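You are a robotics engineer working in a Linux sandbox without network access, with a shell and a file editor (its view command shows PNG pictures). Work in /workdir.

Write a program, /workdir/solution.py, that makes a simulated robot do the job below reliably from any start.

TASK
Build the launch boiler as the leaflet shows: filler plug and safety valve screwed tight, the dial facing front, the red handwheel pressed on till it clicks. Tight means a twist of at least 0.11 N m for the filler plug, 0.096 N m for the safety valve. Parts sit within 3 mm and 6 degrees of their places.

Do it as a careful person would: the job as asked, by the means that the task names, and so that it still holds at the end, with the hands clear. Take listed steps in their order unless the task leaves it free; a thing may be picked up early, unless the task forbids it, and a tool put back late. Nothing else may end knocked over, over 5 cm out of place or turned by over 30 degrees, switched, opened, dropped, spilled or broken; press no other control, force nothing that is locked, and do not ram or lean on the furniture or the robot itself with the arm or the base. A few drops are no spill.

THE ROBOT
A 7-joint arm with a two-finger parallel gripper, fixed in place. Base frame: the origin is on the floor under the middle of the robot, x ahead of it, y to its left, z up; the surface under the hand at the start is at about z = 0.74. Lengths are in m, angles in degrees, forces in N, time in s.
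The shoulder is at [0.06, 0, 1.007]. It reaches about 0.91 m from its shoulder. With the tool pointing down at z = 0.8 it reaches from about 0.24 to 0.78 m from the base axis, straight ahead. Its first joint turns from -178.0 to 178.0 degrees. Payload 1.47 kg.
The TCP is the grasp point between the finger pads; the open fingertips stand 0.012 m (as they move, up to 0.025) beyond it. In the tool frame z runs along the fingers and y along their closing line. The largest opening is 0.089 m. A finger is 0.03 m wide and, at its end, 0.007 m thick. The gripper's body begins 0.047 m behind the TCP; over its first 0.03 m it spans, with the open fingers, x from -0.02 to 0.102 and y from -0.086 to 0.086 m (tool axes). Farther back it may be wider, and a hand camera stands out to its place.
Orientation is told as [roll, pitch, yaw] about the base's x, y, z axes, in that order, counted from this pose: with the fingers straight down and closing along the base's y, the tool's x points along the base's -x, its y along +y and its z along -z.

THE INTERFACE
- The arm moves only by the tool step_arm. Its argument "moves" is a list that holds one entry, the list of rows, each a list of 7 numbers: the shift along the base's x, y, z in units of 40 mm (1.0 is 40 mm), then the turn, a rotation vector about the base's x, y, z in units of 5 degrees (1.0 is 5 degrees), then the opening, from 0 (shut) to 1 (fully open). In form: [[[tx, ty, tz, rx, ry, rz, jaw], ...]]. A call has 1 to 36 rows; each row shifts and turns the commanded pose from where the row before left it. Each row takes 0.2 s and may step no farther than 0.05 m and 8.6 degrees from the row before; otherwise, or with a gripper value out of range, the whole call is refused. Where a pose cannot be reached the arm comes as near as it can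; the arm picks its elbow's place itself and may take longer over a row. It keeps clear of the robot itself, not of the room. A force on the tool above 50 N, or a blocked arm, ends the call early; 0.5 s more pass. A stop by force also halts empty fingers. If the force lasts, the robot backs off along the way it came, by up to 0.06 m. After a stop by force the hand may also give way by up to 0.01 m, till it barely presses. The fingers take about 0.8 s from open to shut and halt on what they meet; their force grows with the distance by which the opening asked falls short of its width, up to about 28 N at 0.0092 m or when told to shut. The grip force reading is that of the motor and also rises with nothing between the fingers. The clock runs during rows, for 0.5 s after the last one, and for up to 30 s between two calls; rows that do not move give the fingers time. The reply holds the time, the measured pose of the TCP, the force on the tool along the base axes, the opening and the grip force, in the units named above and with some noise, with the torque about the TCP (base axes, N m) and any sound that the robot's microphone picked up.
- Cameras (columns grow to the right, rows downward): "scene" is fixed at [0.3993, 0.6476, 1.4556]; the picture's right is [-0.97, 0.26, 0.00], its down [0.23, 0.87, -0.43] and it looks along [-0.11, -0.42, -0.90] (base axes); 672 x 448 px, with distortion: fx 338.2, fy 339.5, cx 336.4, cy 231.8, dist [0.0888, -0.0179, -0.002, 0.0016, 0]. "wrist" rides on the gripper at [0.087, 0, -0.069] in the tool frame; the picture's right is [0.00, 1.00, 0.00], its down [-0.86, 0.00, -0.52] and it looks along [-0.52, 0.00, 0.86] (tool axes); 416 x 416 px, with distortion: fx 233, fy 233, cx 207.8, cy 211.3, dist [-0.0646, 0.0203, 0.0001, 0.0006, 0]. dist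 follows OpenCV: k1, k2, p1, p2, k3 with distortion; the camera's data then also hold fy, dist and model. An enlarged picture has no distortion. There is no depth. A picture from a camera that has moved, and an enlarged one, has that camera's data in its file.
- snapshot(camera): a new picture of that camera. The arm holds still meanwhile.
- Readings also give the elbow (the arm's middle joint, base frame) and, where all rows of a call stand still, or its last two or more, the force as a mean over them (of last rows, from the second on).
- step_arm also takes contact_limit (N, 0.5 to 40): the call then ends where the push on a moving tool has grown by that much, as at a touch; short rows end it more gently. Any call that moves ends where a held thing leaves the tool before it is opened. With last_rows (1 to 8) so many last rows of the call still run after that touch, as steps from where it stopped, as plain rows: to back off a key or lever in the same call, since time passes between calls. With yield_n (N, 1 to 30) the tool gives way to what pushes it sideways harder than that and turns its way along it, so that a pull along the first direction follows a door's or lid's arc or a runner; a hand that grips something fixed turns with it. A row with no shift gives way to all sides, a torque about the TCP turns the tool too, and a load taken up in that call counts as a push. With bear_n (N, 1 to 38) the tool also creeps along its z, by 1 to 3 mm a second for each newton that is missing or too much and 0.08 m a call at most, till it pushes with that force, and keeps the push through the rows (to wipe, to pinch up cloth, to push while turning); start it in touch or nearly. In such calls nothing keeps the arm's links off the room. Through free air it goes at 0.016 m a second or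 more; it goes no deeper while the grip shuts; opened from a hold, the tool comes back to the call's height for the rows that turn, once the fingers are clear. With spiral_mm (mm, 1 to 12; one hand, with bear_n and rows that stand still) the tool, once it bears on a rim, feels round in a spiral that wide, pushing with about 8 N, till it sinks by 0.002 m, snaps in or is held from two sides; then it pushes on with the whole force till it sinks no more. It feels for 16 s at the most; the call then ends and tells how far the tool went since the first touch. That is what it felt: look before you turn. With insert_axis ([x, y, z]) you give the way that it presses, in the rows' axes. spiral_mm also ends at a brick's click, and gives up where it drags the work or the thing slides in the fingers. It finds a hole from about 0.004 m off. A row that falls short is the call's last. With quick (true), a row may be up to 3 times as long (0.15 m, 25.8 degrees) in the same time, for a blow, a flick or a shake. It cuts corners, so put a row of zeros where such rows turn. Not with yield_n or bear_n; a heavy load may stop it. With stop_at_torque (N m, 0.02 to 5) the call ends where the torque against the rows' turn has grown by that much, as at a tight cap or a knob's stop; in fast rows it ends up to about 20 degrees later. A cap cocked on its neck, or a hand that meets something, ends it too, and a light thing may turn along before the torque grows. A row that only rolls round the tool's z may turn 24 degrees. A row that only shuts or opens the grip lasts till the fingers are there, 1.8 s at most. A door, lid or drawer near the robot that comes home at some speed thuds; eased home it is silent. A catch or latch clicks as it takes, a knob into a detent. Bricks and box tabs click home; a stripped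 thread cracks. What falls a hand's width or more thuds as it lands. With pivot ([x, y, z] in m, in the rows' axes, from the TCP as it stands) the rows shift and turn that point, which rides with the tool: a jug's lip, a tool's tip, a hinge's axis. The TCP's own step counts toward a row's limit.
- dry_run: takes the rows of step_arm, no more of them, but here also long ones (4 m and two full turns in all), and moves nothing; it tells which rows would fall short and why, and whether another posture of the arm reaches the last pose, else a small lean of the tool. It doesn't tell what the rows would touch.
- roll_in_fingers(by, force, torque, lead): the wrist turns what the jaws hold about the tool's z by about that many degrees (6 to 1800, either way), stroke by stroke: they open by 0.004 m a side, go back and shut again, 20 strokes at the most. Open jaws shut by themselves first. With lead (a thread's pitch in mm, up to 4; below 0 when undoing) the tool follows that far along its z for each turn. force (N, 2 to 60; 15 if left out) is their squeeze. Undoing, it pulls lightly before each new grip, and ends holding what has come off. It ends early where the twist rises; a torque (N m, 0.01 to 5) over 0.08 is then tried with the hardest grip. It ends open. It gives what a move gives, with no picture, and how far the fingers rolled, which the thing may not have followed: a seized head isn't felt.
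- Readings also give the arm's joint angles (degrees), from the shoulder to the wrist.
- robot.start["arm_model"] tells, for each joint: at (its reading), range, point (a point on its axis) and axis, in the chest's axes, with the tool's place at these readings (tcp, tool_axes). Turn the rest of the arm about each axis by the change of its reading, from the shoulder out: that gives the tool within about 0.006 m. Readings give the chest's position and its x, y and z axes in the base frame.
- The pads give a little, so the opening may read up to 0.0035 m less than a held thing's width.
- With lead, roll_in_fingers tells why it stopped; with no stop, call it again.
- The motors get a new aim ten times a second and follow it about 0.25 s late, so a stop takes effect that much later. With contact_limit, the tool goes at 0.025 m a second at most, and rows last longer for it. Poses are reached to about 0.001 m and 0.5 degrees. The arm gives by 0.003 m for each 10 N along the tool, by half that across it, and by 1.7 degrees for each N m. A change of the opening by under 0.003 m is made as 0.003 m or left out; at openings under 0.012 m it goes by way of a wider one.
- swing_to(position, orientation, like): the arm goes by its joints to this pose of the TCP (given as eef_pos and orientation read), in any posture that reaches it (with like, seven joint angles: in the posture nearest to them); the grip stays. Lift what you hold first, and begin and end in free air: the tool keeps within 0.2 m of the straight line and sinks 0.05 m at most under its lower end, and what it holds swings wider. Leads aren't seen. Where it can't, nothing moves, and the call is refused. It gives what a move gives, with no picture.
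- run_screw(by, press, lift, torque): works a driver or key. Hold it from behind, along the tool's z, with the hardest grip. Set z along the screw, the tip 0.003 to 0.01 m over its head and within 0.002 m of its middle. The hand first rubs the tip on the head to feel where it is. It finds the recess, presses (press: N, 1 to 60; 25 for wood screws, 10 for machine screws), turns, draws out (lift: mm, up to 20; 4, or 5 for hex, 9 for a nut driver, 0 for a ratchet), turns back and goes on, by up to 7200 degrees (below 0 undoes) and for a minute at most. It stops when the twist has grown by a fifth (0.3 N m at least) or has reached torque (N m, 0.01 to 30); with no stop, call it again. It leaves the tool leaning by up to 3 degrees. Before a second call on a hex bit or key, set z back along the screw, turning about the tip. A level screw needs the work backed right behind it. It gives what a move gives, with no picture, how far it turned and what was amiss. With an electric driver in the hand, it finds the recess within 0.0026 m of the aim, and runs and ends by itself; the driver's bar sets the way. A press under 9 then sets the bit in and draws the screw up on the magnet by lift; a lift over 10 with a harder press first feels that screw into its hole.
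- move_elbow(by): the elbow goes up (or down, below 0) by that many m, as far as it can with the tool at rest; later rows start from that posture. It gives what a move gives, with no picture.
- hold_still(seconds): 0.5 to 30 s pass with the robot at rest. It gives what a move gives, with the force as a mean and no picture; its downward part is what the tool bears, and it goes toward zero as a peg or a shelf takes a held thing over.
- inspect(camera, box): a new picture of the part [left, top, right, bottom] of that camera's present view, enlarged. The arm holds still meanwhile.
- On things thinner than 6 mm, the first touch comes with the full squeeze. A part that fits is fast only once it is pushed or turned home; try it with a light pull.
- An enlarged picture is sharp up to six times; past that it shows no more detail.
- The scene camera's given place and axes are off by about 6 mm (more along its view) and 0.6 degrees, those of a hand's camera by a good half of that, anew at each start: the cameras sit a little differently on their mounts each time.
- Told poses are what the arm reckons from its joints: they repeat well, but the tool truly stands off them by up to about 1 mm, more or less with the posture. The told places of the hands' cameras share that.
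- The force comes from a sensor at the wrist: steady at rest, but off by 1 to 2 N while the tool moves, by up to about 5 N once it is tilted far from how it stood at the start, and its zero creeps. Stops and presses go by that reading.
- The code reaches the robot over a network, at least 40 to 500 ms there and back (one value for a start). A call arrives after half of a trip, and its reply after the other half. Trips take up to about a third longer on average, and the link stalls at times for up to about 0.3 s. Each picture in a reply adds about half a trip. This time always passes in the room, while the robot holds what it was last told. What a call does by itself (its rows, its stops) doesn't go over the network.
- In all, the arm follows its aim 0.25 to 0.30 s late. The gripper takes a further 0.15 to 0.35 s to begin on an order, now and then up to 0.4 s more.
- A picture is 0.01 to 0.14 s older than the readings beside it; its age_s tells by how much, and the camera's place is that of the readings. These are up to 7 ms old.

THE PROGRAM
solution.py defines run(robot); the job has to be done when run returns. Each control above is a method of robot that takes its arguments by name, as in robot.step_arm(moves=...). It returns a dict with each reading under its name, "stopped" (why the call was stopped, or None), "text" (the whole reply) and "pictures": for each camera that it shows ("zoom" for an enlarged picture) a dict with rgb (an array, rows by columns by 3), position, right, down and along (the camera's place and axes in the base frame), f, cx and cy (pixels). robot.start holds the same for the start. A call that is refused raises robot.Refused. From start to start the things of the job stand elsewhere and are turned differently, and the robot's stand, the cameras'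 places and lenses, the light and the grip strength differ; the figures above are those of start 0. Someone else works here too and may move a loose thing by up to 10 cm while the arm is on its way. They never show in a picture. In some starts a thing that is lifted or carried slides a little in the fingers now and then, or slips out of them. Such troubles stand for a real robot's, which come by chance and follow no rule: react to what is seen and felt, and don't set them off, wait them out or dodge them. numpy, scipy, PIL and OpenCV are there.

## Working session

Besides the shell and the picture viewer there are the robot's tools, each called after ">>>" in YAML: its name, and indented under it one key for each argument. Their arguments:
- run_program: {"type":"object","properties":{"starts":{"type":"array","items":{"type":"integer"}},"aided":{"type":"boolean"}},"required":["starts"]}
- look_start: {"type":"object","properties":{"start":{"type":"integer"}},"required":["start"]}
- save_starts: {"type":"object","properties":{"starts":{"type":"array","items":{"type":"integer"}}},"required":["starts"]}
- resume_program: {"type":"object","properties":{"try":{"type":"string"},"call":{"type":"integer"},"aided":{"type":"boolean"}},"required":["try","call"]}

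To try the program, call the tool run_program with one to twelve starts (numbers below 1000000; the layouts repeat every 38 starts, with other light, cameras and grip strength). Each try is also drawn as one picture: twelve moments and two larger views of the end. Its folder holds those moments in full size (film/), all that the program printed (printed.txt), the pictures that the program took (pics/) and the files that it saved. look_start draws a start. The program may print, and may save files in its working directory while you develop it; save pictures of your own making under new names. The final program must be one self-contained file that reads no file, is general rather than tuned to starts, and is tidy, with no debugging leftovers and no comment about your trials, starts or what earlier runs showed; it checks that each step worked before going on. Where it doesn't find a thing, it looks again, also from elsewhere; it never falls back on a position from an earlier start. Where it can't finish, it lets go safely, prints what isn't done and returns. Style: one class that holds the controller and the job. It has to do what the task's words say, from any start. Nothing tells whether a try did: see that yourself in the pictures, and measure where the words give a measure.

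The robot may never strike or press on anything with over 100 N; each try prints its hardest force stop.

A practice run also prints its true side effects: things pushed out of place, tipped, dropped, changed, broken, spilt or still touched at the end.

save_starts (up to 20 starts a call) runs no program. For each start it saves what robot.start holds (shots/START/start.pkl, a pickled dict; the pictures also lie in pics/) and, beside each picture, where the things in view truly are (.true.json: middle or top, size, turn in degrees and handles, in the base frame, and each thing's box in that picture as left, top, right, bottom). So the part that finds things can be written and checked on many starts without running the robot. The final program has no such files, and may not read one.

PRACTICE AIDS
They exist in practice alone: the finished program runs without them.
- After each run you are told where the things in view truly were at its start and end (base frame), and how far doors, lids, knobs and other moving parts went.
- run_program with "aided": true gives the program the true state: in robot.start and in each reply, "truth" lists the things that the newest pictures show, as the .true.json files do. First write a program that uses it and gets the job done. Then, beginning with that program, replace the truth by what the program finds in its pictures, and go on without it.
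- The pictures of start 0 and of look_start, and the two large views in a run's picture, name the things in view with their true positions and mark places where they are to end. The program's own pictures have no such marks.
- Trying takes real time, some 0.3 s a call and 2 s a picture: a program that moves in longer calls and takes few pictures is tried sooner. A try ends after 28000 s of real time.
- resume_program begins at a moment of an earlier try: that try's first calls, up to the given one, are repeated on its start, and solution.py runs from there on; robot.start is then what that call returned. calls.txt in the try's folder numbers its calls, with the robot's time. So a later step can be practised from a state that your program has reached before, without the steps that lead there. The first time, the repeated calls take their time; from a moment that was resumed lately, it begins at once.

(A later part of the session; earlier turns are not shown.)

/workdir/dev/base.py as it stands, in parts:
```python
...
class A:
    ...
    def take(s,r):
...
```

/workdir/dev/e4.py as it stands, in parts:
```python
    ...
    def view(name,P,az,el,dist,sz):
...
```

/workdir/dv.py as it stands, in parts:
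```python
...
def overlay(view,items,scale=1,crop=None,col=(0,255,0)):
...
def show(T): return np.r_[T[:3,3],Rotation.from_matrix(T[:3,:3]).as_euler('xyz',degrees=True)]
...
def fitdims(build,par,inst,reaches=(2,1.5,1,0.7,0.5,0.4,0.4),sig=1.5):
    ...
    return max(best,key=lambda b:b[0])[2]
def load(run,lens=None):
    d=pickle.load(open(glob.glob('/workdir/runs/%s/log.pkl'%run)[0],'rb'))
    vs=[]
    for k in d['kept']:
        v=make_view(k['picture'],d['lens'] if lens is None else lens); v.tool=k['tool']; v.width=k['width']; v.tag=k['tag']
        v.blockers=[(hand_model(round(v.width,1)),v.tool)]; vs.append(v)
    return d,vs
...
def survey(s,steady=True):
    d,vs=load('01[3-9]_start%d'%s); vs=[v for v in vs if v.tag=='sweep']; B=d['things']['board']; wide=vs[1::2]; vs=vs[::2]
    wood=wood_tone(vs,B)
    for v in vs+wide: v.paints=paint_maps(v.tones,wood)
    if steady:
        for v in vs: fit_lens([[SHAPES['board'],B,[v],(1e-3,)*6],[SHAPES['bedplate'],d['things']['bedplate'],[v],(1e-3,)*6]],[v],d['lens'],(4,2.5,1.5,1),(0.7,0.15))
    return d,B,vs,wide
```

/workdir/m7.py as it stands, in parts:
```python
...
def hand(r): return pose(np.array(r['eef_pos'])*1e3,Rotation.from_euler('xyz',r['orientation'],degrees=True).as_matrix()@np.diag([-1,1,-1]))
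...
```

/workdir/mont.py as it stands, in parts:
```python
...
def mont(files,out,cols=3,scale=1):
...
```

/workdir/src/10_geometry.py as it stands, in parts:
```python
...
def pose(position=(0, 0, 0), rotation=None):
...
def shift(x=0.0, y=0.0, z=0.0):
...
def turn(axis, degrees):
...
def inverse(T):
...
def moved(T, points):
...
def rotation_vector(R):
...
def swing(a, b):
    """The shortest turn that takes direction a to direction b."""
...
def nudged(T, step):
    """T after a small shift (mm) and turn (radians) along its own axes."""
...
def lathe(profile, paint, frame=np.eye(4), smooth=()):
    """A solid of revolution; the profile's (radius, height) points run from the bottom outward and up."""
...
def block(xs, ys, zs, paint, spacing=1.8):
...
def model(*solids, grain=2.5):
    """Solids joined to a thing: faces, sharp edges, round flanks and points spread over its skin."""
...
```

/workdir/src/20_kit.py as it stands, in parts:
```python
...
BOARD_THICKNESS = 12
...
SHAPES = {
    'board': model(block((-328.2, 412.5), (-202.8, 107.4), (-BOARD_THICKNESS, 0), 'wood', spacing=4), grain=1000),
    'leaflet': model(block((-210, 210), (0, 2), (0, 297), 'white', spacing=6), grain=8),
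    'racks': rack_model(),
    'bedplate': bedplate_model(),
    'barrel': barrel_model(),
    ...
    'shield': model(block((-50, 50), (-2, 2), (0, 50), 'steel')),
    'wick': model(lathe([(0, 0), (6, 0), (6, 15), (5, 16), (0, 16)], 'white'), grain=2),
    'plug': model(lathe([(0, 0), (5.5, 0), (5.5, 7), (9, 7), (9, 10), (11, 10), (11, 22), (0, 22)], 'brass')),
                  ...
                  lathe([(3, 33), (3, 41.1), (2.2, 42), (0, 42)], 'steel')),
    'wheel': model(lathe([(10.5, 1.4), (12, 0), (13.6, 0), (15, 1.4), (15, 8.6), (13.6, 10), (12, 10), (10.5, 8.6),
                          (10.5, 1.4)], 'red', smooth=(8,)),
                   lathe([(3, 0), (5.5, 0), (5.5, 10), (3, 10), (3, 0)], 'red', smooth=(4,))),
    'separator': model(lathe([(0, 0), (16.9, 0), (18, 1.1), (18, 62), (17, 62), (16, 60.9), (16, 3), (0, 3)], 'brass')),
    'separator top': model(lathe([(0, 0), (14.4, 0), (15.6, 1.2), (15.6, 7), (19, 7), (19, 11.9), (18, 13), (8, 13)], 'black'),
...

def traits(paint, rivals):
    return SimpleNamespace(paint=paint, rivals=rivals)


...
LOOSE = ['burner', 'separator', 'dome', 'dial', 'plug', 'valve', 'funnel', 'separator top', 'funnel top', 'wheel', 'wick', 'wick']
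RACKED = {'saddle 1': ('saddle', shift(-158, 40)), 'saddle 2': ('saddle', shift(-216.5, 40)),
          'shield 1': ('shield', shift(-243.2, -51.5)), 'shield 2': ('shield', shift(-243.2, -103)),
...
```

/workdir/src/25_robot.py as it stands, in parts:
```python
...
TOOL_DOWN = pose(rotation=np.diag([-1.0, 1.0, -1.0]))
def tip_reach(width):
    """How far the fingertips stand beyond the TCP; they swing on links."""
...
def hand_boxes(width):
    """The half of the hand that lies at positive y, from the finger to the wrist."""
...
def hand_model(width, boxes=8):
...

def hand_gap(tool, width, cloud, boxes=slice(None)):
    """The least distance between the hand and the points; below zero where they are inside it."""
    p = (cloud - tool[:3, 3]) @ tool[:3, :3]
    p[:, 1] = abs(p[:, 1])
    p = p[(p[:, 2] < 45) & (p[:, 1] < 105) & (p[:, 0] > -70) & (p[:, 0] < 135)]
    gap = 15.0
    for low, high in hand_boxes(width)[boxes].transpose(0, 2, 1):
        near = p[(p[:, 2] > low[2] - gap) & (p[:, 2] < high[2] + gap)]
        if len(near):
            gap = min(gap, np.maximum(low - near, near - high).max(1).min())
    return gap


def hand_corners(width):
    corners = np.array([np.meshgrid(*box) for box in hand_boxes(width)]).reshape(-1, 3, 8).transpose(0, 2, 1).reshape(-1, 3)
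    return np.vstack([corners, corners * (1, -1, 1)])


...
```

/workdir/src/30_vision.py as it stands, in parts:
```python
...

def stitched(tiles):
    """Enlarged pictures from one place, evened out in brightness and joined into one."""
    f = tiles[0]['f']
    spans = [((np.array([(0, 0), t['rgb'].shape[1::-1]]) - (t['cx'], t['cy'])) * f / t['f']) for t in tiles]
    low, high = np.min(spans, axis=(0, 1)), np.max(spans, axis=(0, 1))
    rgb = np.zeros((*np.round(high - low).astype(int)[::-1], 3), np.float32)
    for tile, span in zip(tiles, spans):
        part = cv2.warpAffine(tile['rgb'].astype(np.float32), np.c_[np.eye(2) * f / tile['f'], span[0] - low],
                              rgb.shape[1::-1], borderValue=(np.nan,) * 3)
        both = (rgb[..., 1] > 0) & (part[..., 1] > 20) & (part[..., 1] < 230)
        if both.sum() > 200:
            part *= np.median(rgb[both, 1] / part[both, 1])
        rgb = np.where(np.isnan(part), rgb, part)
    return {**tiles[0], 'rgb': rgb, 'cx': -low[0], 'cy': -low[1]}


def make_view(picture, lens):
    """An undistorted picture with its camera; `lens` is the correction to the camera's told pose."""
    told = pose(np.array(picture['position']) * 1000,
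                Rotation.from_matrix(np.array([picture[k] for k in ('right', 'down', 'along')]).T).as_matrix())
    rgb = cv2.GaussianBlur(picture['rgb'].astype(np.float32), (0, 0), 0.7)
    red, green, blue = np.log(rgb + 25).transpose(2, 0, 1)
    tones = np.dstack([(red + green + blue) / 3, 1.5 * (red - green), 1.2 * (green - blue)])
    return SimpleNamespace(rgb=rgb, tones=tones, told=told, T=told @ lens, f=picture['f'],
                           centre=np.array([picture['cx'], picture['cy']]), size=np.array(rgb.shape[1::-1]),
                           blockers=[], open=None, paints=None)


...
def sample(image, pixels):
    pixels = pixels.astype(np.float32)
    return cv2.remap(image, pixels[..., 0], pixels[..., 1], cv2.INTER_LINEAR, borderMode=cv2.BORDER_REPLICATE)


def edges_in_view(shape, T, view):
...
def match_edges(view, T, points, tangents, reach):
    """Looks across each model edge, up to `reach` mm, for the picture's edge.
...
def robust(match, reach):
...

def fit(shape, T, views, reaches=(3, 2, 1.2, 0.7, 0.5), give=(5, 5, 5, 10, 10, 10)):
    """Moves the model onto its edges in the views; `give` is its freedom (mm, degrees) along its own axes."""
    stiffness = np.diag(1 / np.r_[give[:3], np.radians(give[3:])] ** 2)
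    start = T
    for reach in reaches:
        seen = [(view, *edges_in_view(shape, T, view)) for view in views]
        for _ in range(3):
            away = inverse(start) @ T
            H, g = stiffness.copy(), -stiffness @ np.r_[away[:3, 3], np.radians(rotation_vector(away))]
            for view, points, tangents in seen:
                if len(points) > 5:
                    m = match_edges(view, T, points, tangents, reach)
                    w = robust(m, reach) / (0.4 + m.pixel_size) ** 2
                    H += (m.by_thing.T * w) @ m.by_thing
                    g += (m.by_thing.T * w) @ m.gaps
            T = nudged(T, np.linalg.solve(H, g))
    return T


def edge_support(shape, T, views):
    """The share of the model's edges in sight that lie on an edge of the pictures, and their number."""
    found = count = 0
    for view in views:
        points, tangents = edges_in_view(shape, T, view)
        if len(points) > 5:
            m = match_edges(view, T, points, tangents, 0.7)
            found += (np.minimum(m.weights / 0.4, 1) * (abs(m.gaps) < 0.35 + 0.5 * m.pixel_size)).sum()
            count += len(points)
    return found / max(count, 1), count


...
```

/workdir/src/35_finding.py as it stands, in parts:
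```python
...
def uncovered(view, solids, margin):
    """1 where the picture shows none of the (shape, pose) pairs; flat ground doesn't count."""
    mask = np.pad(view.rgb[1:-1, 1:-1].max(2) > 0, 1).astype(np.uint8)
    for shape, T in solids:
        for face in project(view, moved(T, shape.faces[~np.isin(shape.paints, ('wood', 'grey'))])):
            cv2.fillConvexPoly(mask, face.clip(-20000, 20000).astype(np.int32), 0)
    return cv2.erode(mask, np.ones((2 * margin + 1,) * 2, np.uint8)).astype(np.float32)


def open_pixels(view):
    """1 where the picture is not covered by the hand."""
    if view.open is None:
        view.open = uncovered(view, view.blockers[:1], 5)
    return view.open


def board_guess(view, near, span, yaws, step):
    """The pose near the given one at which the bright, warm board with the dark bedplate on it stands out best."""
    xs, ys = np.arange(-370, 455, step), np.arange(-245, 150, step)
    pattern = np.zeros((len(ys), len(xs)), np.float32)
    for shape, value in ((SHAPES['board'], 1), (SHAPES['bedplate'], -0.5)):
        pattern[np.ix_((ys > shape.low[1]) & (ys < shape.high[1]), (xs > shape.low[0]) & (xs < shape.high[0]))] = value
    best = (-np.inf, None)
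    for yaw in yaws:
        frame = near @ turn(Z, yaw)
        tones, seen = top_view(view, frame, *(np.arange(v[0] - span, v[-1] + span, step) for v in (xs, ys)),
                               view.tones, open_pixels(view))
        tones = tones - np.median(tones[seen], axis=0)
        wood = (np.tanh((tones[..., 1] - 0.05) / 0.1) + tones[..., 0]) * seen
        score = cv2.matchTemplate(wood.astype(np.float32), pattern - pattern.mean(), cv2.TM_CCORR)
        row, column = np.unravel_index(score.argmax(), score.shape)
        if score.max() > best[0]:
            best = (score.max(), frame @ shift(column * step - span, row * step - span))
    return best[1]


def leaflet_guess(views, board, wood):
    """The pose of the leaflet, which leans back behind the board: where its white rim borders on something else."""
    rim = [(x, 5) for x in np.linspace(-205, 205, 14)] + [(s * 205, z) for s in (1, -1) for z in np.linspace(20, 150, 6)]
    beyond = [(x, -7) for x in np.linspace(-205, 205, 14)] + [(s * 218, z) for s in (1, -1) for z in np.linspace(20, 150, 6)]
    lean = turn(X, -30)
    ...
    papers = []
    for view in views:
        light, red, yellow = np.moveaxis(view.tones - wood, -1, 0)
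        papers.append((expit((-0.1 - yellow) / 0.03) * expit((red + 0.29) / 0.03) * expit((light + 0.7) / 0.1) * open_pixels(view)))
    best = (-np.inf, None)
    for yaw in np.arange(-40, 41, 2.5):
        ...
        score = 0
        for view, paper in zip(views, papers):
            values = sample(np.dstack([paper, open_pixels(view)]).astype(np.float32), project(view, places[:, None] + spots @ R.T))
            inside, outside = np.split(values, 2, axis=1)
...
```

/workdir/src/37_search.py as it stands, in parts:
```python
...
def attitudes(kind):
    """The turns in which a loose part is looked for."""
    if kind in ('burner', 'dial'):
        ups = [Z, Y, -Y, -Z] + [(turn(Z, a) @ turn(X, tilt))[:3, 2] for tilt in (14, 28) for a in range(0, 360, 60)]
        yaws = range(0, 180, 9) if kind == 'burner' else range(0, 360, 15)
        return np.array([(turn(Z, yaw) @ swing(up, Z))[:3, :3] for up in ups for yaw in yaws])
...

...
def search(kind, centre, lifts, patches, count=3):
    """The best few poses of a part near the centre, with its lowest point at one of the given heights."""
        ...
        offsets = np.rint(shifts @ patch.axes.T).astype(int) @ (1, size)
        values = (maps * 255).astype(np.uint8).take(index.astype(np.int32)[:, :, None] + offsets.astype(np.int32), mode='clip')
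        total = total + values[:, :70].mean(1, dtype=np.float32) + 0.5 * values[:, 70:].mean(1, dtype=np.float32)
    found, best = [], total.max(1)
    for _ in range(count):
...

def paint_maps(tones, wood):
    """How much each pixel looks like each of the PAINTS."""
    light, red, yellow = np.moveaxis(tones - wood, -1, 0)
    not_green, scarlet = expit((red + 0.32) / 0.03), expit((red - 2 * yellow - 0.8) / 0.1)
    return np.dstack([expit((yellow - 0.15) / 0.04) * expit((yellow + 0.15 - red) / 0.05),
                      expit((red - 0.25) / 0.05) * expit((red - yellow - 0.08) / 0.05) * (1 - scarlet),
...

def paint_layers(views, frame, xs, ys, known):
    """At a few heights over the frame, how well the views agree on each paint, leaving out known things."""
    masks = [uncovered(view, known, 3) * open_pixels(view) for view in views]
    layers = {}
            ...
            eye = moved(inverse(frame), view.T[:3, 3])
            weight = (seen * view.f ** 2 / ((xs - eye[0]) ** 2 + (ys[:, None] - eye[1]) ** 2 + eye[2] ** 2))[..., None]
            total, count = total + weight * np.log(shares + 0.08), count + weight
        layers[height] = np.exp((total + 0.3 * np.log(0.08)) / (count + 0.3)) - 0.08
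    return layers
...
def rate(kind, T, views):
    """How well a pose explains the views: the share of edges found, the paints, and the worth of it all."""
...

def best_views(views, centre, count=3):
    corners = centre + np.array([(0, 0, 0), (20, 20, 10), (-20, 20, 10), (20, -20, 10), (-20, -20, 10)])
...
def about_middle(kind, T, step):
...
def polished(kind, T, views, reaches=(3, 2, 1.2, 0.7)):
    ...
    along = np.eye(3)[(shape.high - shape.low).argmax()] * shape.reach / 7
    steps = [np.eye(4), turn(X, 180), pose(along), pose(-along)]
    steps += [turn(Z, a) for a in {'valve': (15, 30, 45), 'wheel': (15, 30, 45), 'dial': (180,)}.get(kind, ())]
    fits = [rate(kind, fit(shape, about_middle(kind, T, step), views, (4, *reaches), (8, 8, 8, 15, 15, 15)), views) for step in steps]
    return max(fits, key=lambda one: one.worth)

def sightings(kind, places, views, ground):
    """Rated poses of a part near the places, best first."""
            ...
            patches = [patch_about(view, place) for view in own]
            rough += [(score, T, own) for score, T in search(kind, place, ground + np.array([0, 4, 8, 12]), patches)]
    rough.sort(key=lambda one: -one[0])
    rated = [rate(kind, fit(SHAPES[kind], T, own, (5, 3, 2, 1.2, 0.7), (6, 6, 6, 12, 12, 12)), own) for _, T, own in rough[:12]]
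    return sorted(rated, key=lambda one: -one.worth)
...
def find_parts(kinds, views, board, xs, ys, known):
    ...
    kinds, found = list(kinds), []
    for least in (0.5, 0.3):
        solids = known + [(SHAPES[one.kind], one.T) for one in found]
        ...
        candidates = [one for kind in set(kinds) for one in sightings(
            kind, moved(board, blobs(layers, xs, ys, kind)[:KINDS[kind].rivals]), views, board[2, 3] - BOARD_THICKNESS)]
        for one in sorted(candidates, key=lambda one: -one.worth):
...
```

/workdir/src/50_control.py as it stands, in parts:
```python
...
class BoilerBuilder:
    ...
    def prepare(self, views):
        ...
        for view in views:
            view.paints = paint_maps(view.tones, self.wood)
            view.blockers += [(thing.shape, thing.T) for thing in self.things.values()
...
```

View /workdir/v/a.png

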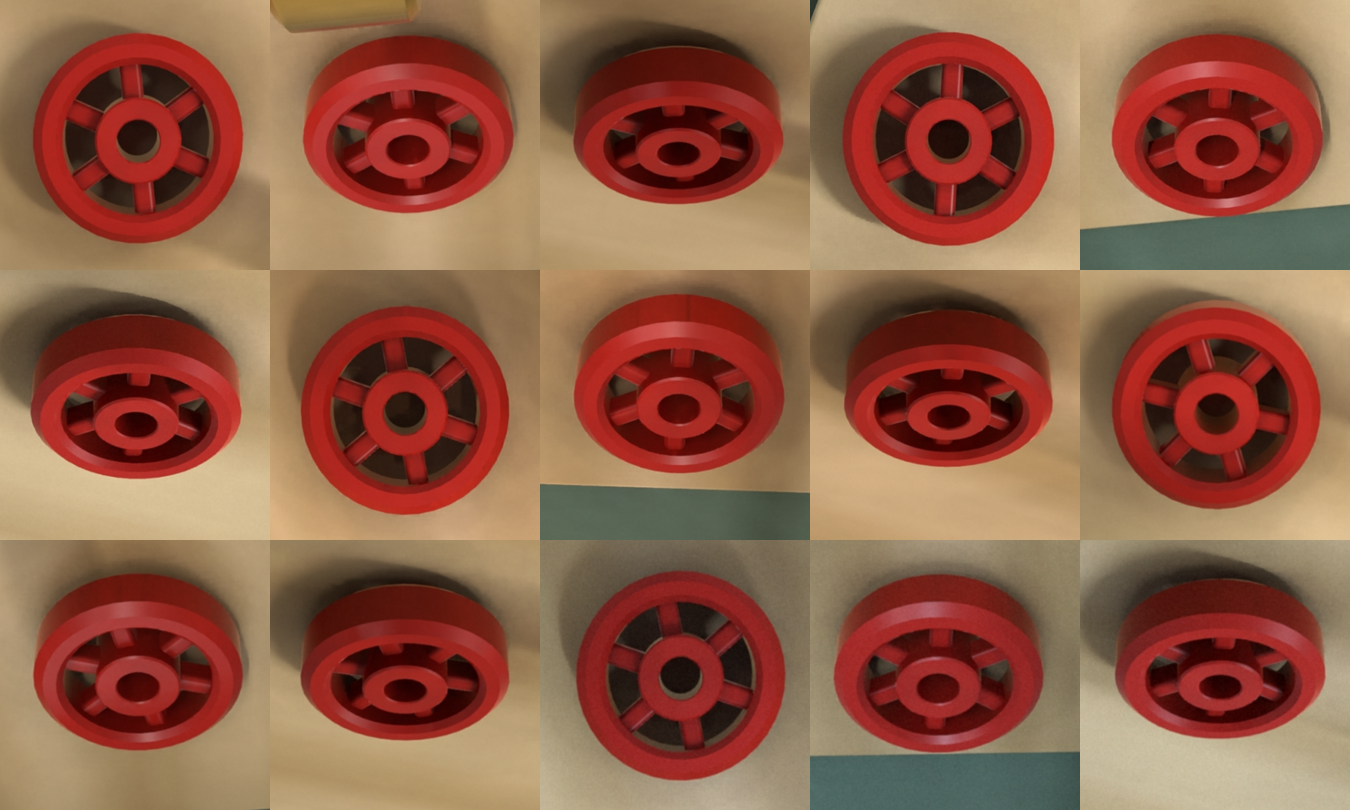

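View /workdir/v/b.png

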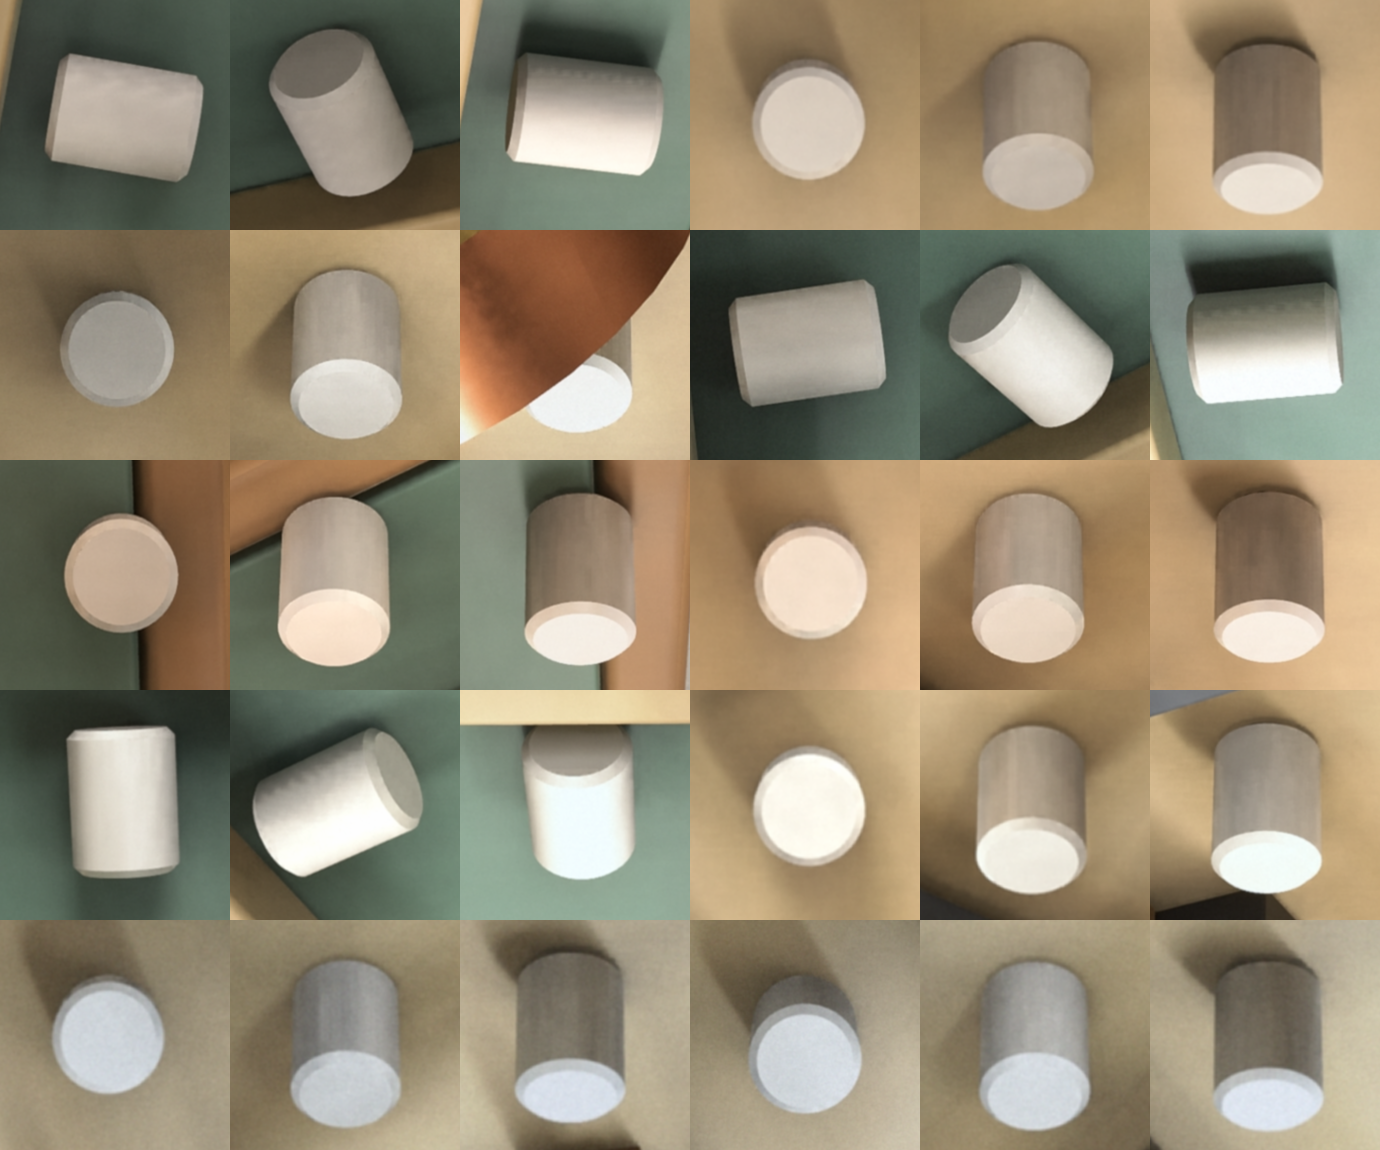

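```bash
cd /workdir; df -h /workdir | tail -1; du -sh runs; python - <<'E'
import re
s=open('src/30_vision.py').read()
s=s.replace('''    tones = np.dstack([(red + green + blue) / 3, 1.5 * (red - green), 1.2 * (green - blue)])
    return SimpleNamespace(rgb=rgb, tones=tones, told=told, T=told @ lens, f=picture['f'],
''','''    tones = packed(np.dstack([(red + green + blue) / 3, 1.5 * (red - green), 1.2 * (green - blue)]), np.int16)
    return SimpleNamespace(filled=green > np.log(25.5), tones=tones, told=told, T=told @ lens, f=picture['f'],
''')
s=s.replace('''def make_view(''','''def packed(image, kind=np.uint8):
    """An image in whole numbers, which take less room; `sample` reads it back."""
    return np.rint(image * PACKING[np.dtype(kind)]).astype(kind)


def make_view(''')
s=s.replace('''def stitched(''','''PACKING = {np.dtype(np.uint8): 255, np.dtype(np.int16): 4096}


def stitched(''')
s=s.replace('''    return cv2.remap(image, pixels[..., 0], pixels[..., 1], cv2.INTER_LINEAR, borderMode=cv2.BORDER_REPLICATE)
''','''    values = cv2.remap(image, pixels[..., 0], pixels[..., 1], cv2.INTER_LINEAR, borderMode=cv2.BORDER_REPLICATE)
    return values / np.float32(PACKING[image.dtype])
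''')
s=s.replace("green > np.log(25.5)","rgb.max(2) > 0")
open('src/30_vision.py','w').write(s)
s=open('src/35_finding.py').read()
s=s.replace('"""1 where the picture shows none of the (shape, pose) pairs; flat ground doesn\'t count."""','"""A mask of where the picture shows none of the (shape, pose) pairs; flat ground doesn\'t count."""')
s=s.replace("np.pad(view.rgb[1:-1, 1:-1].max(2) > 0, 1).astype(np.uint8)","np.pad(view.filled[1:-1, 1:-1], 1) * np.uint8(255)")
s=s.replace("np.uint8)).astype(np.float32)","np.uint8))")
s=s.replace('"""1 where the picture is not covered by the hand."""','"""A mask of where the picture is not covered by the hand."""')
s=s.replace('''        light, red, yellow = np.moveaxis(view.tones - wood, -1, 0)
        papers.append((expit((-0.1 - yellow) / 0.03) * expit((red + 0.29) / 0.03) * expit((light + 0.7) / 0.1) * open_pixels(view)))
''','''        light, red, yellow = tints(view, wood)
        paper = expit((-0.1 - yellow) / 0.03) * expit((red + 0.29) / 0.03) * expit((light + 0.7) / 0.1)
        papers.append(np.dstack([packed(paper), open_pixels(view)]))
''')
s=s.replace("sample(np.dstack([paper, open_pixels(view)]).astype(np.float32), project","sample(paper, project")
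s=s.replace('''def board_guess(''','''def tints(view, wood):
    """How much lighter, redder and yellower than the board each pixel is."""
    return np.moveaxis(view.tones / np.float32(PACKING[view.tones.dtype]) - wood, -1, 0)


def board_guess(''')
open('src/35_finding.py','w').write(s)
s=open('src/37_search.py').read()
s=s.replace("def paint_maps(tones, wood)","def paint_maps(view, wood)").replace("np.moveaxis(tones - wood, -1, 0)","tints(view, wood)")
a=s.index("    return np.dstack([expit((yellow - 0.15)"); b=s.index("def paint_layers")
s=s[:a]+'''    return np.dstack([packed(expit((yellow - 0.15) / 0.04) * expit((yellow + 0.15 - red) / 0.05)),
                      packed(expit((red - 0.25) / 0.05) * expit((red - yellow - 0.08) / 0.05) * (1 - scarlet)),
                      packed(expit((-0.68 - light) / 0.08) * expit((0.02 - yellow) / 0.04) * not_green),
                      packed(expit((-0.13 - yellow) / 0.035) * expit((light + 0.12) / 0.08) * not_green),
                      packed(scarlet), packed(np.full_like(light, 0.6))])


'''+s[b:]
s=s.replace("uncovered(view, known, 3) * open_pixels(view)","uncovered(view, known, 3) & open_pixels(view)")
s=s.replace('''        values = (maps * 255).astype(np.uint8).take(index.astype(np.int32)[:, :, None] + offsets.astype(np.int32), mode='clip')
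        total = total + values[:, :70].mean(1, dtype=np.float32) + 0.5 * values[:, 70:].mean(1, dtype=np.float32)
''','''        maps = packed(maps)
        values = np.array([maps.take(row[:, None] + offsets, mode='clip') for row in index])
        total = total + values[:, :70].mean(1, dtype=np.float32) + 0.5 * values[:, 70:].mean(1, dtype=np.float32)
''')
s=s.replace("weight = (seen * view.f ** 2 / ((xs - eye[0]) ** 2 + (ys[:, None] - eye[1]) ** 2 + eye[2] ** 2))[..., None]","weight = np.float32(seen * view.f ** 2 / ((xs - eye[0]) ** 2 + (ys[:, None] - eye[1]) ** 2 + eye[2] ** 2))[..., None]")
s=s.replace("np.exp((total + 0.3 * np.log(0.08)) / (count + 0.3))","np.exp((total - 0.75) / (count + 0.3))")
open('src/37_search.py','w').write(s)
s=open('src/50_control.py').read()
s=s.replace("paint_maps(view.tones, self.wood)","paint_maps(view, self.wood)")
open('src/50_control.py','w').write(s)
s=open('src/20_kit.py').read()
s=s.replace("lathe([(0, 0), (6, 0), (6, 15), (5, 16), (0, 16)], 'white')","lathe([(0, 0), (5, 0), (6, 1), (6, 15), (5, 16), (0, 16)], 'white')")
open('src/20_kit.py','w').write(s)
s=open('dv.py').read()
s=s.replace("paint_maps(v.tones,wood)","paint_maps(v,wood)")
a=s.index("def load("); b=s.index("KIND={")
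s=s[:a]+'''def stream(run):
    f=open(glob.glob('/workdir/runs/%s/log.pkl'%run)[0],'rb'); out=[]
    while 1:
        try: out.append(pickle.load(f))
        except EOFError: return out
def as_view(k,lens=None):
    p=dict(k['picture'])
    if p['rgb'].ndim<3: p['rgb']=cv2.imdecode(p['rgb'],1)
    v=make_view(p,k['lens'] if lens is None else lens); v.rgb=p['rgb'].clip(0,255).astype(np.uint8); v.tool=k['tool']; v.width=k['width']; v.tag=k['tag']; v.k=k
    v.blockers=[(hand_model(round(v.width,1)),v.tool)]; return v
def load(run,lens=None,tags=None):
    S=stream(run); d=S[-1]
    kept=d.pop('kept') if 'kept' in d else [k for k in S if 'picture' in k]
    return d,[as_view(k,d['lens'] if lens is None else lens) for k in kept if tags is None or k['tag'].startswith(tags)]
'''+s[b:]
s=s.replace("d,vs=load('01[3-9]_start%d'%s); vs=[v for v in vs if v.tag=='sweep']","d,vs=load('*_start%d'%s if s not in (0,2,3,4,5,7,10,17,20,27,32,35) else '013_start%d'%s,tags='sweep')")
open('dv.py','w').write(s)
E
cat > dev/keep.py <<'E'
    def keep(self, view, picture):
        import pickle
        p = dict(picture); p['rgb'] = cv2.imencode('.jpg', p['rgb'].clip(0, 255).astype(np.uint8), [cv2.IMWRITE_JPEG_QUALITY, 96, cv2.IMWRITE_JPEG_SAMPLING_FACTOR, cv2.IMWRITE_JPEG_SAMPLING_FACTOR_444])[1].ravel()
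        self.kept = getattr(self, 'kept', -1) + 1
        pickle.dump(dict(picture=p, n=self.kept, tool=view.tool, width=view.width, tag=getattr(self, 'tag', ''), lens=self.lens, mount=self.mount, time=self.reply['time'],
                         things={n: t.T for n, t in self.things.items()}, held=self.held and (self.held.name, self.held.grip)), open('log.pkl', 'ab'))

    def dump(self, **more):
        import pickle
        pickle.dump(dict(lens=self.lens, mount=self.mount, table=self.table, things={n: t.T for n, t in self.things.items()}, start={k: v for k, v in self.robot.start.items() if k != 'pictures'}, **more), open('log.pkl', 'ab'))

E
export OMP_NUM_THREADS=1; python t9.py
cat > t10.py <<'E'
from dv import *
inst=[];W=[]
for s in (1,6,27,35,9):
    d,vs=load('014_start%d'%s,tags=('wheel','wick'))
    inst.append([d['things']['wheel'],[v for v in vs if v.tag=='wheel'],(5,5,5,10,10,.01)])
    for n in ('wick 1','wick 2'): W.append([d['things'][n],[v for v in vs if v.tag==n],(5,5,5,10,10,.01)])
def wheel(p): return model(lathe([(p.ri,0),(p.R-p.c,0),(p.R,p.c),(p.R,p.h-p.c),(p.R-p.c,p.h),(p.ri,p.h),(p.ri,0)],'red',smooth=(6,)),lathe([(p.hi,0),(p.ho,0),(p.ho,p.hh),(p.hi,p.hh),(p.hi,0)],'red',smooth=(4,)))
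sh=fitdims(wheel,dict(ri=11,R=15,c=1.4,h=10,hi=3,ho=6,hh=10),inst,(3,2,1.5,1,.7,.5,.4,.4))
print([show(i[0]) for i in inst])
sw=fitdims(lambda p: model(lathe([(0,0),(p.R-p.c,0),(p.R,p.c),(p.R,p.h-p.c),(p.R-p.c,p.h),(0,p.h)],'white')),dict(R=6,c=1,h=16),W)
mont([overlay(v,[(sh,i[0])],crop=(moved(i[0],sh.middle),19,300)) for i in inst[:3] for v in i[1]]+[overlay(v,[(sw,i[0])],crop=(moved(i[0],sw.middle),13,300)) for i in W[:1] for v in i[1]],'v/a.png',4)
E
python t10.py
```

```text
/dev/vda        252G  3.4G   78G   5% /
1.8G	runs
np 27 27
cv 42 43
scipy 77 77
models 85 85
ri=11.3 R=15.8 c=1.5 h=9.1 hi=3.1 ho=6.4 hh=9.0 | sup [0.81, 0.8, 0.64, 0.83, 0.83]
[array([ 469.5 , -346.73,  754.36,    1.31,   -0.58,   15.23]), array([670.86,  80.16, 755.03,  -0.17,  -1.08,   0.39]), array([ 660.73,  216.47,  765.73, -171.29,   -8.67,   79.12]), array([730.99,  98.25, 754.25,  -1.11,  -0.5 ,  45.34]), array([696.91, 177.2 , 763.51, 179.46,   0.31, 165.14])]
R=6.1 c=0.9 h=16.2 | sup [0.82, 0.93, 0.72, 0.9, 0.94, 0.88, 0.66, 0.93, 0.93, 0.85]Traceback (most recent call last):
  File "/workdir/t9.py", line 6, in <module>
    d,B,vs,wide=survey(0); del d['kept']; mem('views'); print([v.rgb.shape for v in vs])
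                               ~^^^^^^^^
KeyError: 'kept'
```

View /workdir/v/a.png

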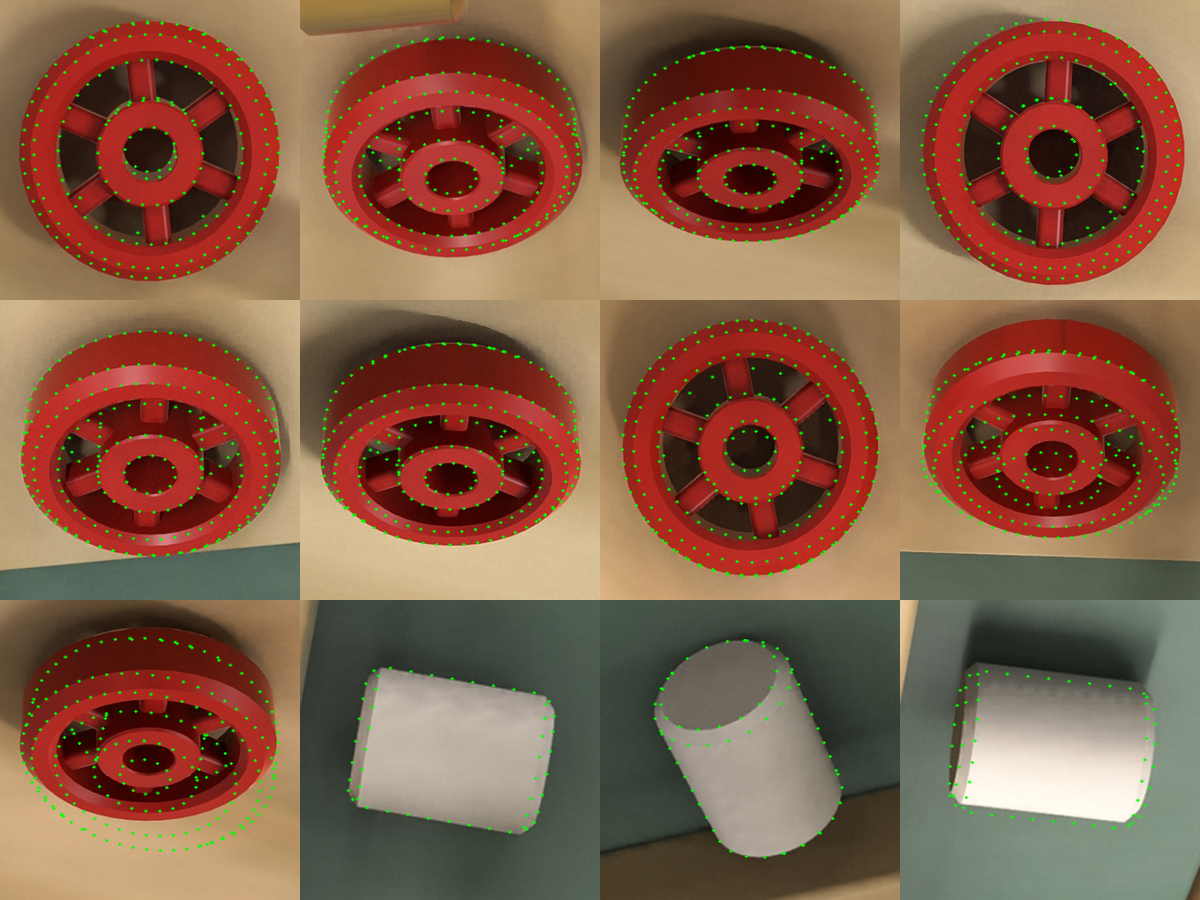

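```bash
cd /workdir; python - <<'E'
s=open('src/30_vision.py').read()
a=s.index("def fit(shape"); b=s.index("def edge_support")
s=s[:a]+'''def fit(shape, T, views, reaches=(3, 2, 1.2, 0.7, 0.5), give=(5, 5, 5, 10, 10, 10), about=None):
    """Moves the model onto its edges in the views, and each view sideways as far as its play allows.

    `give` is the model's freedom (mm, degrees) along its own axes, or along those of the frame `about`."""
    own = np.eye(4) if about is None else inverse(about) @ T
    R = own[:3, :3]
    carry = np.block([[R, np.cross(own[:3, 3], R.T).T], [0 * R, R]]) / np.r_[give[:3], np.radians(give[3:])][:, None]
    stiffness = np.diag(np.r_[np.zeros(6), np.repeat([view.play for view in views], 2) ** -2.0])
    stiffness[:6, :6] = carry.T @ carry
    start, slips = T, np.zeros(2 * len(views))
    for reach in reaches:
        seen = [(view, *edges_in_view(shape, T, view)) for view in views]
        for _ in range(3):
            away = inverse(start) @ T
            H, g = stiffness.copy(), -stiffness @ np.r_[away[:3, 3], np.radians(rotation_vector(away)), slips]
            for k, (view, points, tangents) in enumerate(seen):
                if len(points) > 5:
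                    m, columns = match_edges(view, T, points, tangents, reach), np.r_[0:6, 6 + 2 * k, 7 + 2 * k]
                    J, w = np.c_[m.by_thing, m.by_camera[:, :2]], robust(m, reach) / (0.4 + m.pixel_size) ** 2
                    H[np.ix_(columns, columns)] += (J.T * w) @ J
                    g[columns] += (J.T * w) @ m.gaps
            step = np.linalg.solve(H, g)
            T, slips = nudged(T, step[:6]), slips + step[6:]
            for view, slip in zip(views, step[6:].reshape(-1, 2)):
                view.T = view.T @ shift(*slip)
    return T


'''+s[b:]
s=s.replace("blockers=[], open=None, paints=None)","blockers=[], open=None, paints=None, play=1e-4)")
open('src/30_vision.py','w').write(s)

s=open('src/37_search.py').read()
s=s.replace('''def best_views(''','''def fitted(kind, T, views, *how, **options):
    """The rated result of a fit; the views themselves stay as they are."""
    views = [SimpleNamespace(**vars(view)) for view in views]
    return rate(kind, fit(SHAPES[kind], T, views, *how, **options), views)


def best_views(''')
s=s.replace("rate(kind, fit(shape, about_middle(kind, T, step), views, (4, *reaches), (8, 8, 8, 15, 15, 15)), views)","fitted(kind, about_middle(kind, T, step), views, (4, *reaches), (8, 8, 8, 15, 15, 15))")
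s=s.replace("rate(kind, fit(SHAPES[kind], T, own, (5, 3, 2, 1.2, 0.7), (6, 6, 6, 12, 12, 12)), own)","fitted(kind, T, own, (5, 3, 2, 1.2, 0.7), (6, 6, 6, 12, 12, 12))")
s=s.replace('''    steps = [np.eye(4), turn(X, 180), pose(along), pose(-along)]
    steps += [turn(Z, a) for a in {'valve': (15, 30, 45), 'wheel': (15, 30, 45), 'dial': (180,)}.get(kind, ())]
''','''    steps = [np.eye(4), turn(X, 180), pose(along), pose(-along), swing(Z, T[2, :3] * np.sign(T[2, 2] + 1e-6))]
    steps += [turn(Z, a) for a in {'valve': (15, 30, 45), 'dial': (180,)}.get(kind, ())]
''')
s=s.replace("def sightings(kind, places, views, ground):","def sightings(kind, places, views, board):")
s=s.replace('''            rough += [(score, T, own) for score, T in search(kind, place, ground + np.array([0, 4, 8, 12]), patches)]
''','''            spot = moved(inverse(board), place)
            top = BOARD_THICKNESS * (np.maximum(SHAPES['bedplate'].low - spot, spot - SHAPES['bedplate'].high)[:2].max() < 25)
            lifts = board[2, 3] + top + np.array([-12, -8, -4, 0, 3])
            rough += [(score, T, own) for score, T in search(kind, place, lifts, patches)]
''')
s=s.replace("views, board[2, 3] - BOARD_THICKNESS)]","views, board)]")
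s=s.replace("for least in (0.5, 0.3)","for least in (0.5, 0.42)")
s=s.replace("    if kind in ('burner', 'dial'):\n        ups","    if not KINDS[kind].round:\n        ups").replace("        if kind in ('burner', 'dial'):\n            alike","        if not KINDS[kind].round:\n            alike")
s=s.replace("ups = [Z, Y, -Y, -Z] +","ups = [Z, Y, -Y, X, -X, -Z] +").replace("yaws = range(0, 180, 9) if kind == 'burner' else range(0, 360, 15)","yaws = range(0, 360, 15) if kind == 'dial' else range(0, 360 if kind == 'barrel' else 180, 9)")
open('src/37_search.py','w').write(s)

s=open('src/20_kit.py').read()
a=s.index("    'wheel': model("); b=s.index("    'separator': model(")
s=s[:a]+'''    'wheel': model(lathe([(11.3, 0), (14.3, 0), (15.8, 1.5), (15.8, 7.5), (14.3, 9), (11.3, 9), (11.3, 0)], 'red', smooth=(6,)),
                   lathe([(3.1, 0), (6.4, 0), (6.4, 9), (3.1, 9), (3.1, 0)], 'red', smooth=(4,))),
'''+s[b:]
a=s.index("def traits("); b=s.index("RACKED =")
s=s[:a]+'''def traits(paint, rivals, lands, entry, turns=24, ends=1):
    """What the job needs to know of a kind of part.

    rivals: how many patches of its paint are tried as its place; lands: the axes and widths across which it is held;
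    entry: how deep it goes into its place; turns, ends: in how many turns about z, and with how many ends up, it fits."""
    flips = (np.eye(4), turn(X, 180))[:ends]
    return SimpleNamespace(paint=paint, rivals=rivals, lands=lands, entry=entry, round=turns > 2,
                           turns=[turn(Z, 360 * k / turns) for k in range(turns)], flips=flips)


KINDS = {
    'burner': traits('brass', 6, [(Y, 30), (X, 84)], 6, turns=2),
    'wick': traits('white', 8, [(Y, 12)], 6.5, ends=2),
    'saddle': traits('black', 5, [(X, 12), (Y, 72)], 10, turns=2),
    'shield': traits('steel', 5, [(Y, 4)], 8.8, turns=2),
    'barrel': traits('copper', 3, [(Y, 54)], 22, turns=1),
    'plug': traits('brass', 16, [(Y, 22)], 7),
    'valve': traits('brass', 18, [(Y, 15.2), (Y, 11.8)], 7.4),
    'dome': traits('brass', 12, [(Y, 30)], 12.3),
    'dial': traits('brass', 14, [(Y, 12.2), (X, 30)], 9.6, turns=1),
    'wheel': traits('red', 2, [(Y, 31.6)], 9, ends=2),
    'separator': traits('brass', 7, [(Y, 36)], 6.6),
    'separator top': traits('black', 6, [(Y, 16), (Y, 38)], 7),
    'bend': traits('copper', 6, [(Y, 6), (X, 46)], 9, turns=2),
    'funnel': traits('black', 6, [(Y, 22.4)], 14.4),
    'funnel top': traits('copper', 5, [(Y, 30)], 7.3),
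}
# The leaflet's steps in their order: each part, what it sits on, and where.
STEPS = [
    ('burner', 'bedplate', shift()),
    ('wick 1', 'burner', shift(-24, 0, 17.5)),
    ('wick 2', 'burner', shift(24, 0, 17.5)),
    ('saddle 1', 'bedplate', shift(62.3)),
    ('saddle 2', 'bedplate', shift(-62.3)),
    ('shield 1', 'bedplate', shift(0, 31.2)),
    ('shield 2', 'bedplate', shift(0, -31.2)),
    ('barrel', 'bedplate', shift(0, 0, 63.2)),
    ('plug', 'barrel', shift(-43.2, 0, 29)),
    ('valve', 'barrel', shift(3.1, 0, 28.6)),
    ('dome', 'barrel', shift(46.3, 0, 30)),
    ('dial', 'barrel', shift(-83.1, 0, 26.5)),
    ('wheel', 'dome', shift(0, 0, 33)),
    ('separator', 'bedplate', shift(156.6)),
    ('separator top', 'separator', shift(0, 0, 55)),
    ('bend', 'barrel', shift(136.65, 0, 8.5)),
    ('funnel', 'barrel', shift(89.6, 0, 30)),
    ('funnel top', 'funnel', shift(0, 0, 72.7)),
]
TWISTS = {'plug': 0.11, 'valve': 0.096}
'''+s[b:]
open('src/20_kit.py','w').write(s)

s=open('src/25_robot.py').read()
a=s.index("def hand_gap("); b=s.index("def hand_corners(")
s=s[:a]+'''def hand_gaps(tool, width, cloud, offsets=np.zeros((1, 3)), boxes=slice(None), most=15.0):
    """The least distance between the points and the hand, for each offset along its x and z; below zero if inside it."""
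    p = (cloud - tool[:3, 3]) @ tool[:3, :3]
    p[:, 1] = abs(p[:, 1])
    least, utmost = offsets.min(0) - most, offsets.max(0) + most
    p = p[(p[:, 2] < 25 + utmost[2]) & (p[:, 1] < 90 + most) & (p[:, 0] > least[0] - 52) & (p[:, 0] < utmost[0] + 118)]
    gaps = np.full(len(offsets), most)
    for low, high in hand_boxes(width)[boxes].transpose(0, 2, 1):
        near = p[((p > low + least) & (p < high + utmost)).all(1)]
        if len(near):
            near, half = np.float32(near - (low + high) / 2), np.float32(high - low) / 2
            x, z = (abs(near[:, k] - np.float32(offsets[:, k, None])) - half[k] for k in (0, 2))
            gaps = np.minimum(gaps, np.maximum(np.maximum(x, z), abs(near[:, 1]) - half[1]).min(1))
    return gaps


@lru_cache(64)
'''+s[b:]
s+='''def land_points(shape, axis, width):
    """Points where pads that close along the axis meet the shape at the given width."""
    ends = np.stack([shape.faces, np.roll(shape.faces, 1, 1)], 2).reshape(-1, 2, 3)
    lines = ends[(abs(ends @ axis - width / 2) < 0.03).all(1)]
    points = [np.linspace(a, b, int(2 * np.linalg.norm(b - a)) + 1) for a, b in lines]
    points.append(shape.skin[(abs(shape.skin @ axis - width / 2) < 0.03) & (shape.skin_normals @ axis > 0.999)])
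    return np.unique(np.round(2 * np.vstack(points) * (1 - axis)) / 2, axis=0)


@lru_cache(None)
def holds(kind):
    """The ways to hold a part. Each is an attitude of the tool in the part's frame, with the offsets that suit it."""
    shape, found = SHAPES[kind], []
    heft = 1.0 if kind == 'barrel' else 0.25
    for axis, width in KINDS[kind].lands:
        land, tip = land_points(shape, axis, width), tip_reach(width)
        for pitch in np.arange(0 if KINDS[kind].round else -172.5, 181, 7.5):
            frame = pose(shape.middle * (1 - axis)) @ turn(axis, pitch) @ swing(Y, axis) @ TOOL_DOWN
            p, own = moved(inverse(frame), land), moved(inverse(frame), shape.cloud)
            xs = np.arange(-30, 31, 3.0) if shape.reach > 25 else np.arange(-20, 21, 2.0)
            offsets = np.array([(x, 0, z - tip) for x in xs for z in p[:, 2].min() + np.r_[4:16:1.0, 16:38:3.0]])
            across, behind = abs(p[:, 0] - offsets[:, :1]), tip + offsets[:, 2:] - p[:, 2]
            touch = np.float32((across < 13.5) & (behind > 3) & (behind < 38))
            count = np.maximum(touch.sum(1, keepdims=True), 1)
            centre = touch @ p / count
            span = np.sqrt(12 * np.maximum(touch @ p ** 2 / count - centre ** 2, 1e-6).sum(1))
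            wider = own[abs(own[:, 1]) > width / 2 + 0.4]
            good = (span > 2.4) & (hand_gaps(frame, width, shape.cloud, offsets, slice(3, None), 4.0) > 2.5)
            for point in wider:
                under = (abs(point[0] - offsets[:, 0]) < 16) & (abs(tip + offsets[:, 2] - point[2] - 20.5) < 21)
                good &= ~under
            lever = np.linalg.norm(centre, axis=1)
            costs = (3 + heft * lever) / span + abs(centre[:, 0] - offsets[:, 0]) / 60
            for side in (turn(Z, 0), turn(Z, 180)):
                if good.any():
                    found.append(SimpleNamespace(frame=frame @ side, axis=axis, width=width, pitch=pitch, costs=costs[good],
                                                 offsets=moved(side, offsets[good]), centres=moved(side, centre[good])))
    return found


'''
open('src/25_robot.py','w').write(s)
E
cat > t11.py <<'E'
from dv import *
for k in KINDS:
    t=time.time(); H=holds(k); h=[x for x in H if x.pitch==0]
    print(k,len(H),sum(len(x.costs) for x in H),'%.1fs'%(time.time()-t),[(x.width,len(x.costs),x.costs.min().round(2),moved(x.frame,x.offsets[x.costs.argmin()]+Z*tip_reach(x.width))) for x in h[::2]])
E
OMP_NUM_THREADS=1 python t11.py
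```

```text
burner 192 50028 0.2s [(30, 378, np.float64(0.1), array([ 0. ,  0. , -2.5])), (84, 340, np.float64(0.1), array([ 0. ,  0. , -2.5]))]
wick 50 13362 0.0s [(12, 208, np.float64(0.21), array([ 0.,  0., -4.]))]
saddle 192 52848 0.5s [(12, 288, np.float64(0.1), array([ 0.,  0., 21.])), (72, 232, np.float64(0.2), array([-0.,  0., 27.]))]
shield 96 26560 0.2s [(4, 378, np.float64(0.17), array([ 0.,  0., 19.]))]
barrel 74 5230 0.3s [(54, 187, np.float64(0.39), array([13.75,  0.  , -4.  ]))]
plug 50 12702 0.0s [(22, 208, np.float64(0.34), array([0., 0., 6.]))]
valve 86 16690 0.1s [(15.2, 287, np.float64(0.25), array([0., 0., 4.])), (11.8, 78, np.float64(0.6), array([ 0. ,  0. , 20.5]))]
dome 50 9136 0.0s [(30, 135, np.float64(0.3), array([ 0.,  0., -6.]))]
dial 192 41032 0.1s [(12.2, 294, np.float64(0.17), array([ 0.,  0., 20.])), (30, 187, np.float64(0.55), array([ 0.,  0., 33.]))]
wheel 50 11334 0.0s [(31.6, 208, np.float64(0.46), array([ 0. ,  0. , -2.5]))]
separator 50 10346 0.0s [(36, 153, np.float64(0.26), array([ 0.,  0., 31.]))]
separator top 78 11882 0.2s [(16, 91, np.float64(0.56), array([ 0. ,  0. , 13.5])), (38, 208, np.float64(0.68), array([0., 0., 3.]))]
bend 192 19070 0.2s [(6, 348, np.float64(0.24), array([15.,  0., 19.])), (46, 99, np.float64(0.34), array([ 0.,  0., 21.]))]
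funnel 42 6230 0.1s [(22.4, 144, np.float64(0.33), array([ 0.,  0., 49.]))]
funnel top 50 11914 0.0s [(30, 208, np.float64(0.55), array([0., 0., 9.]))]
```

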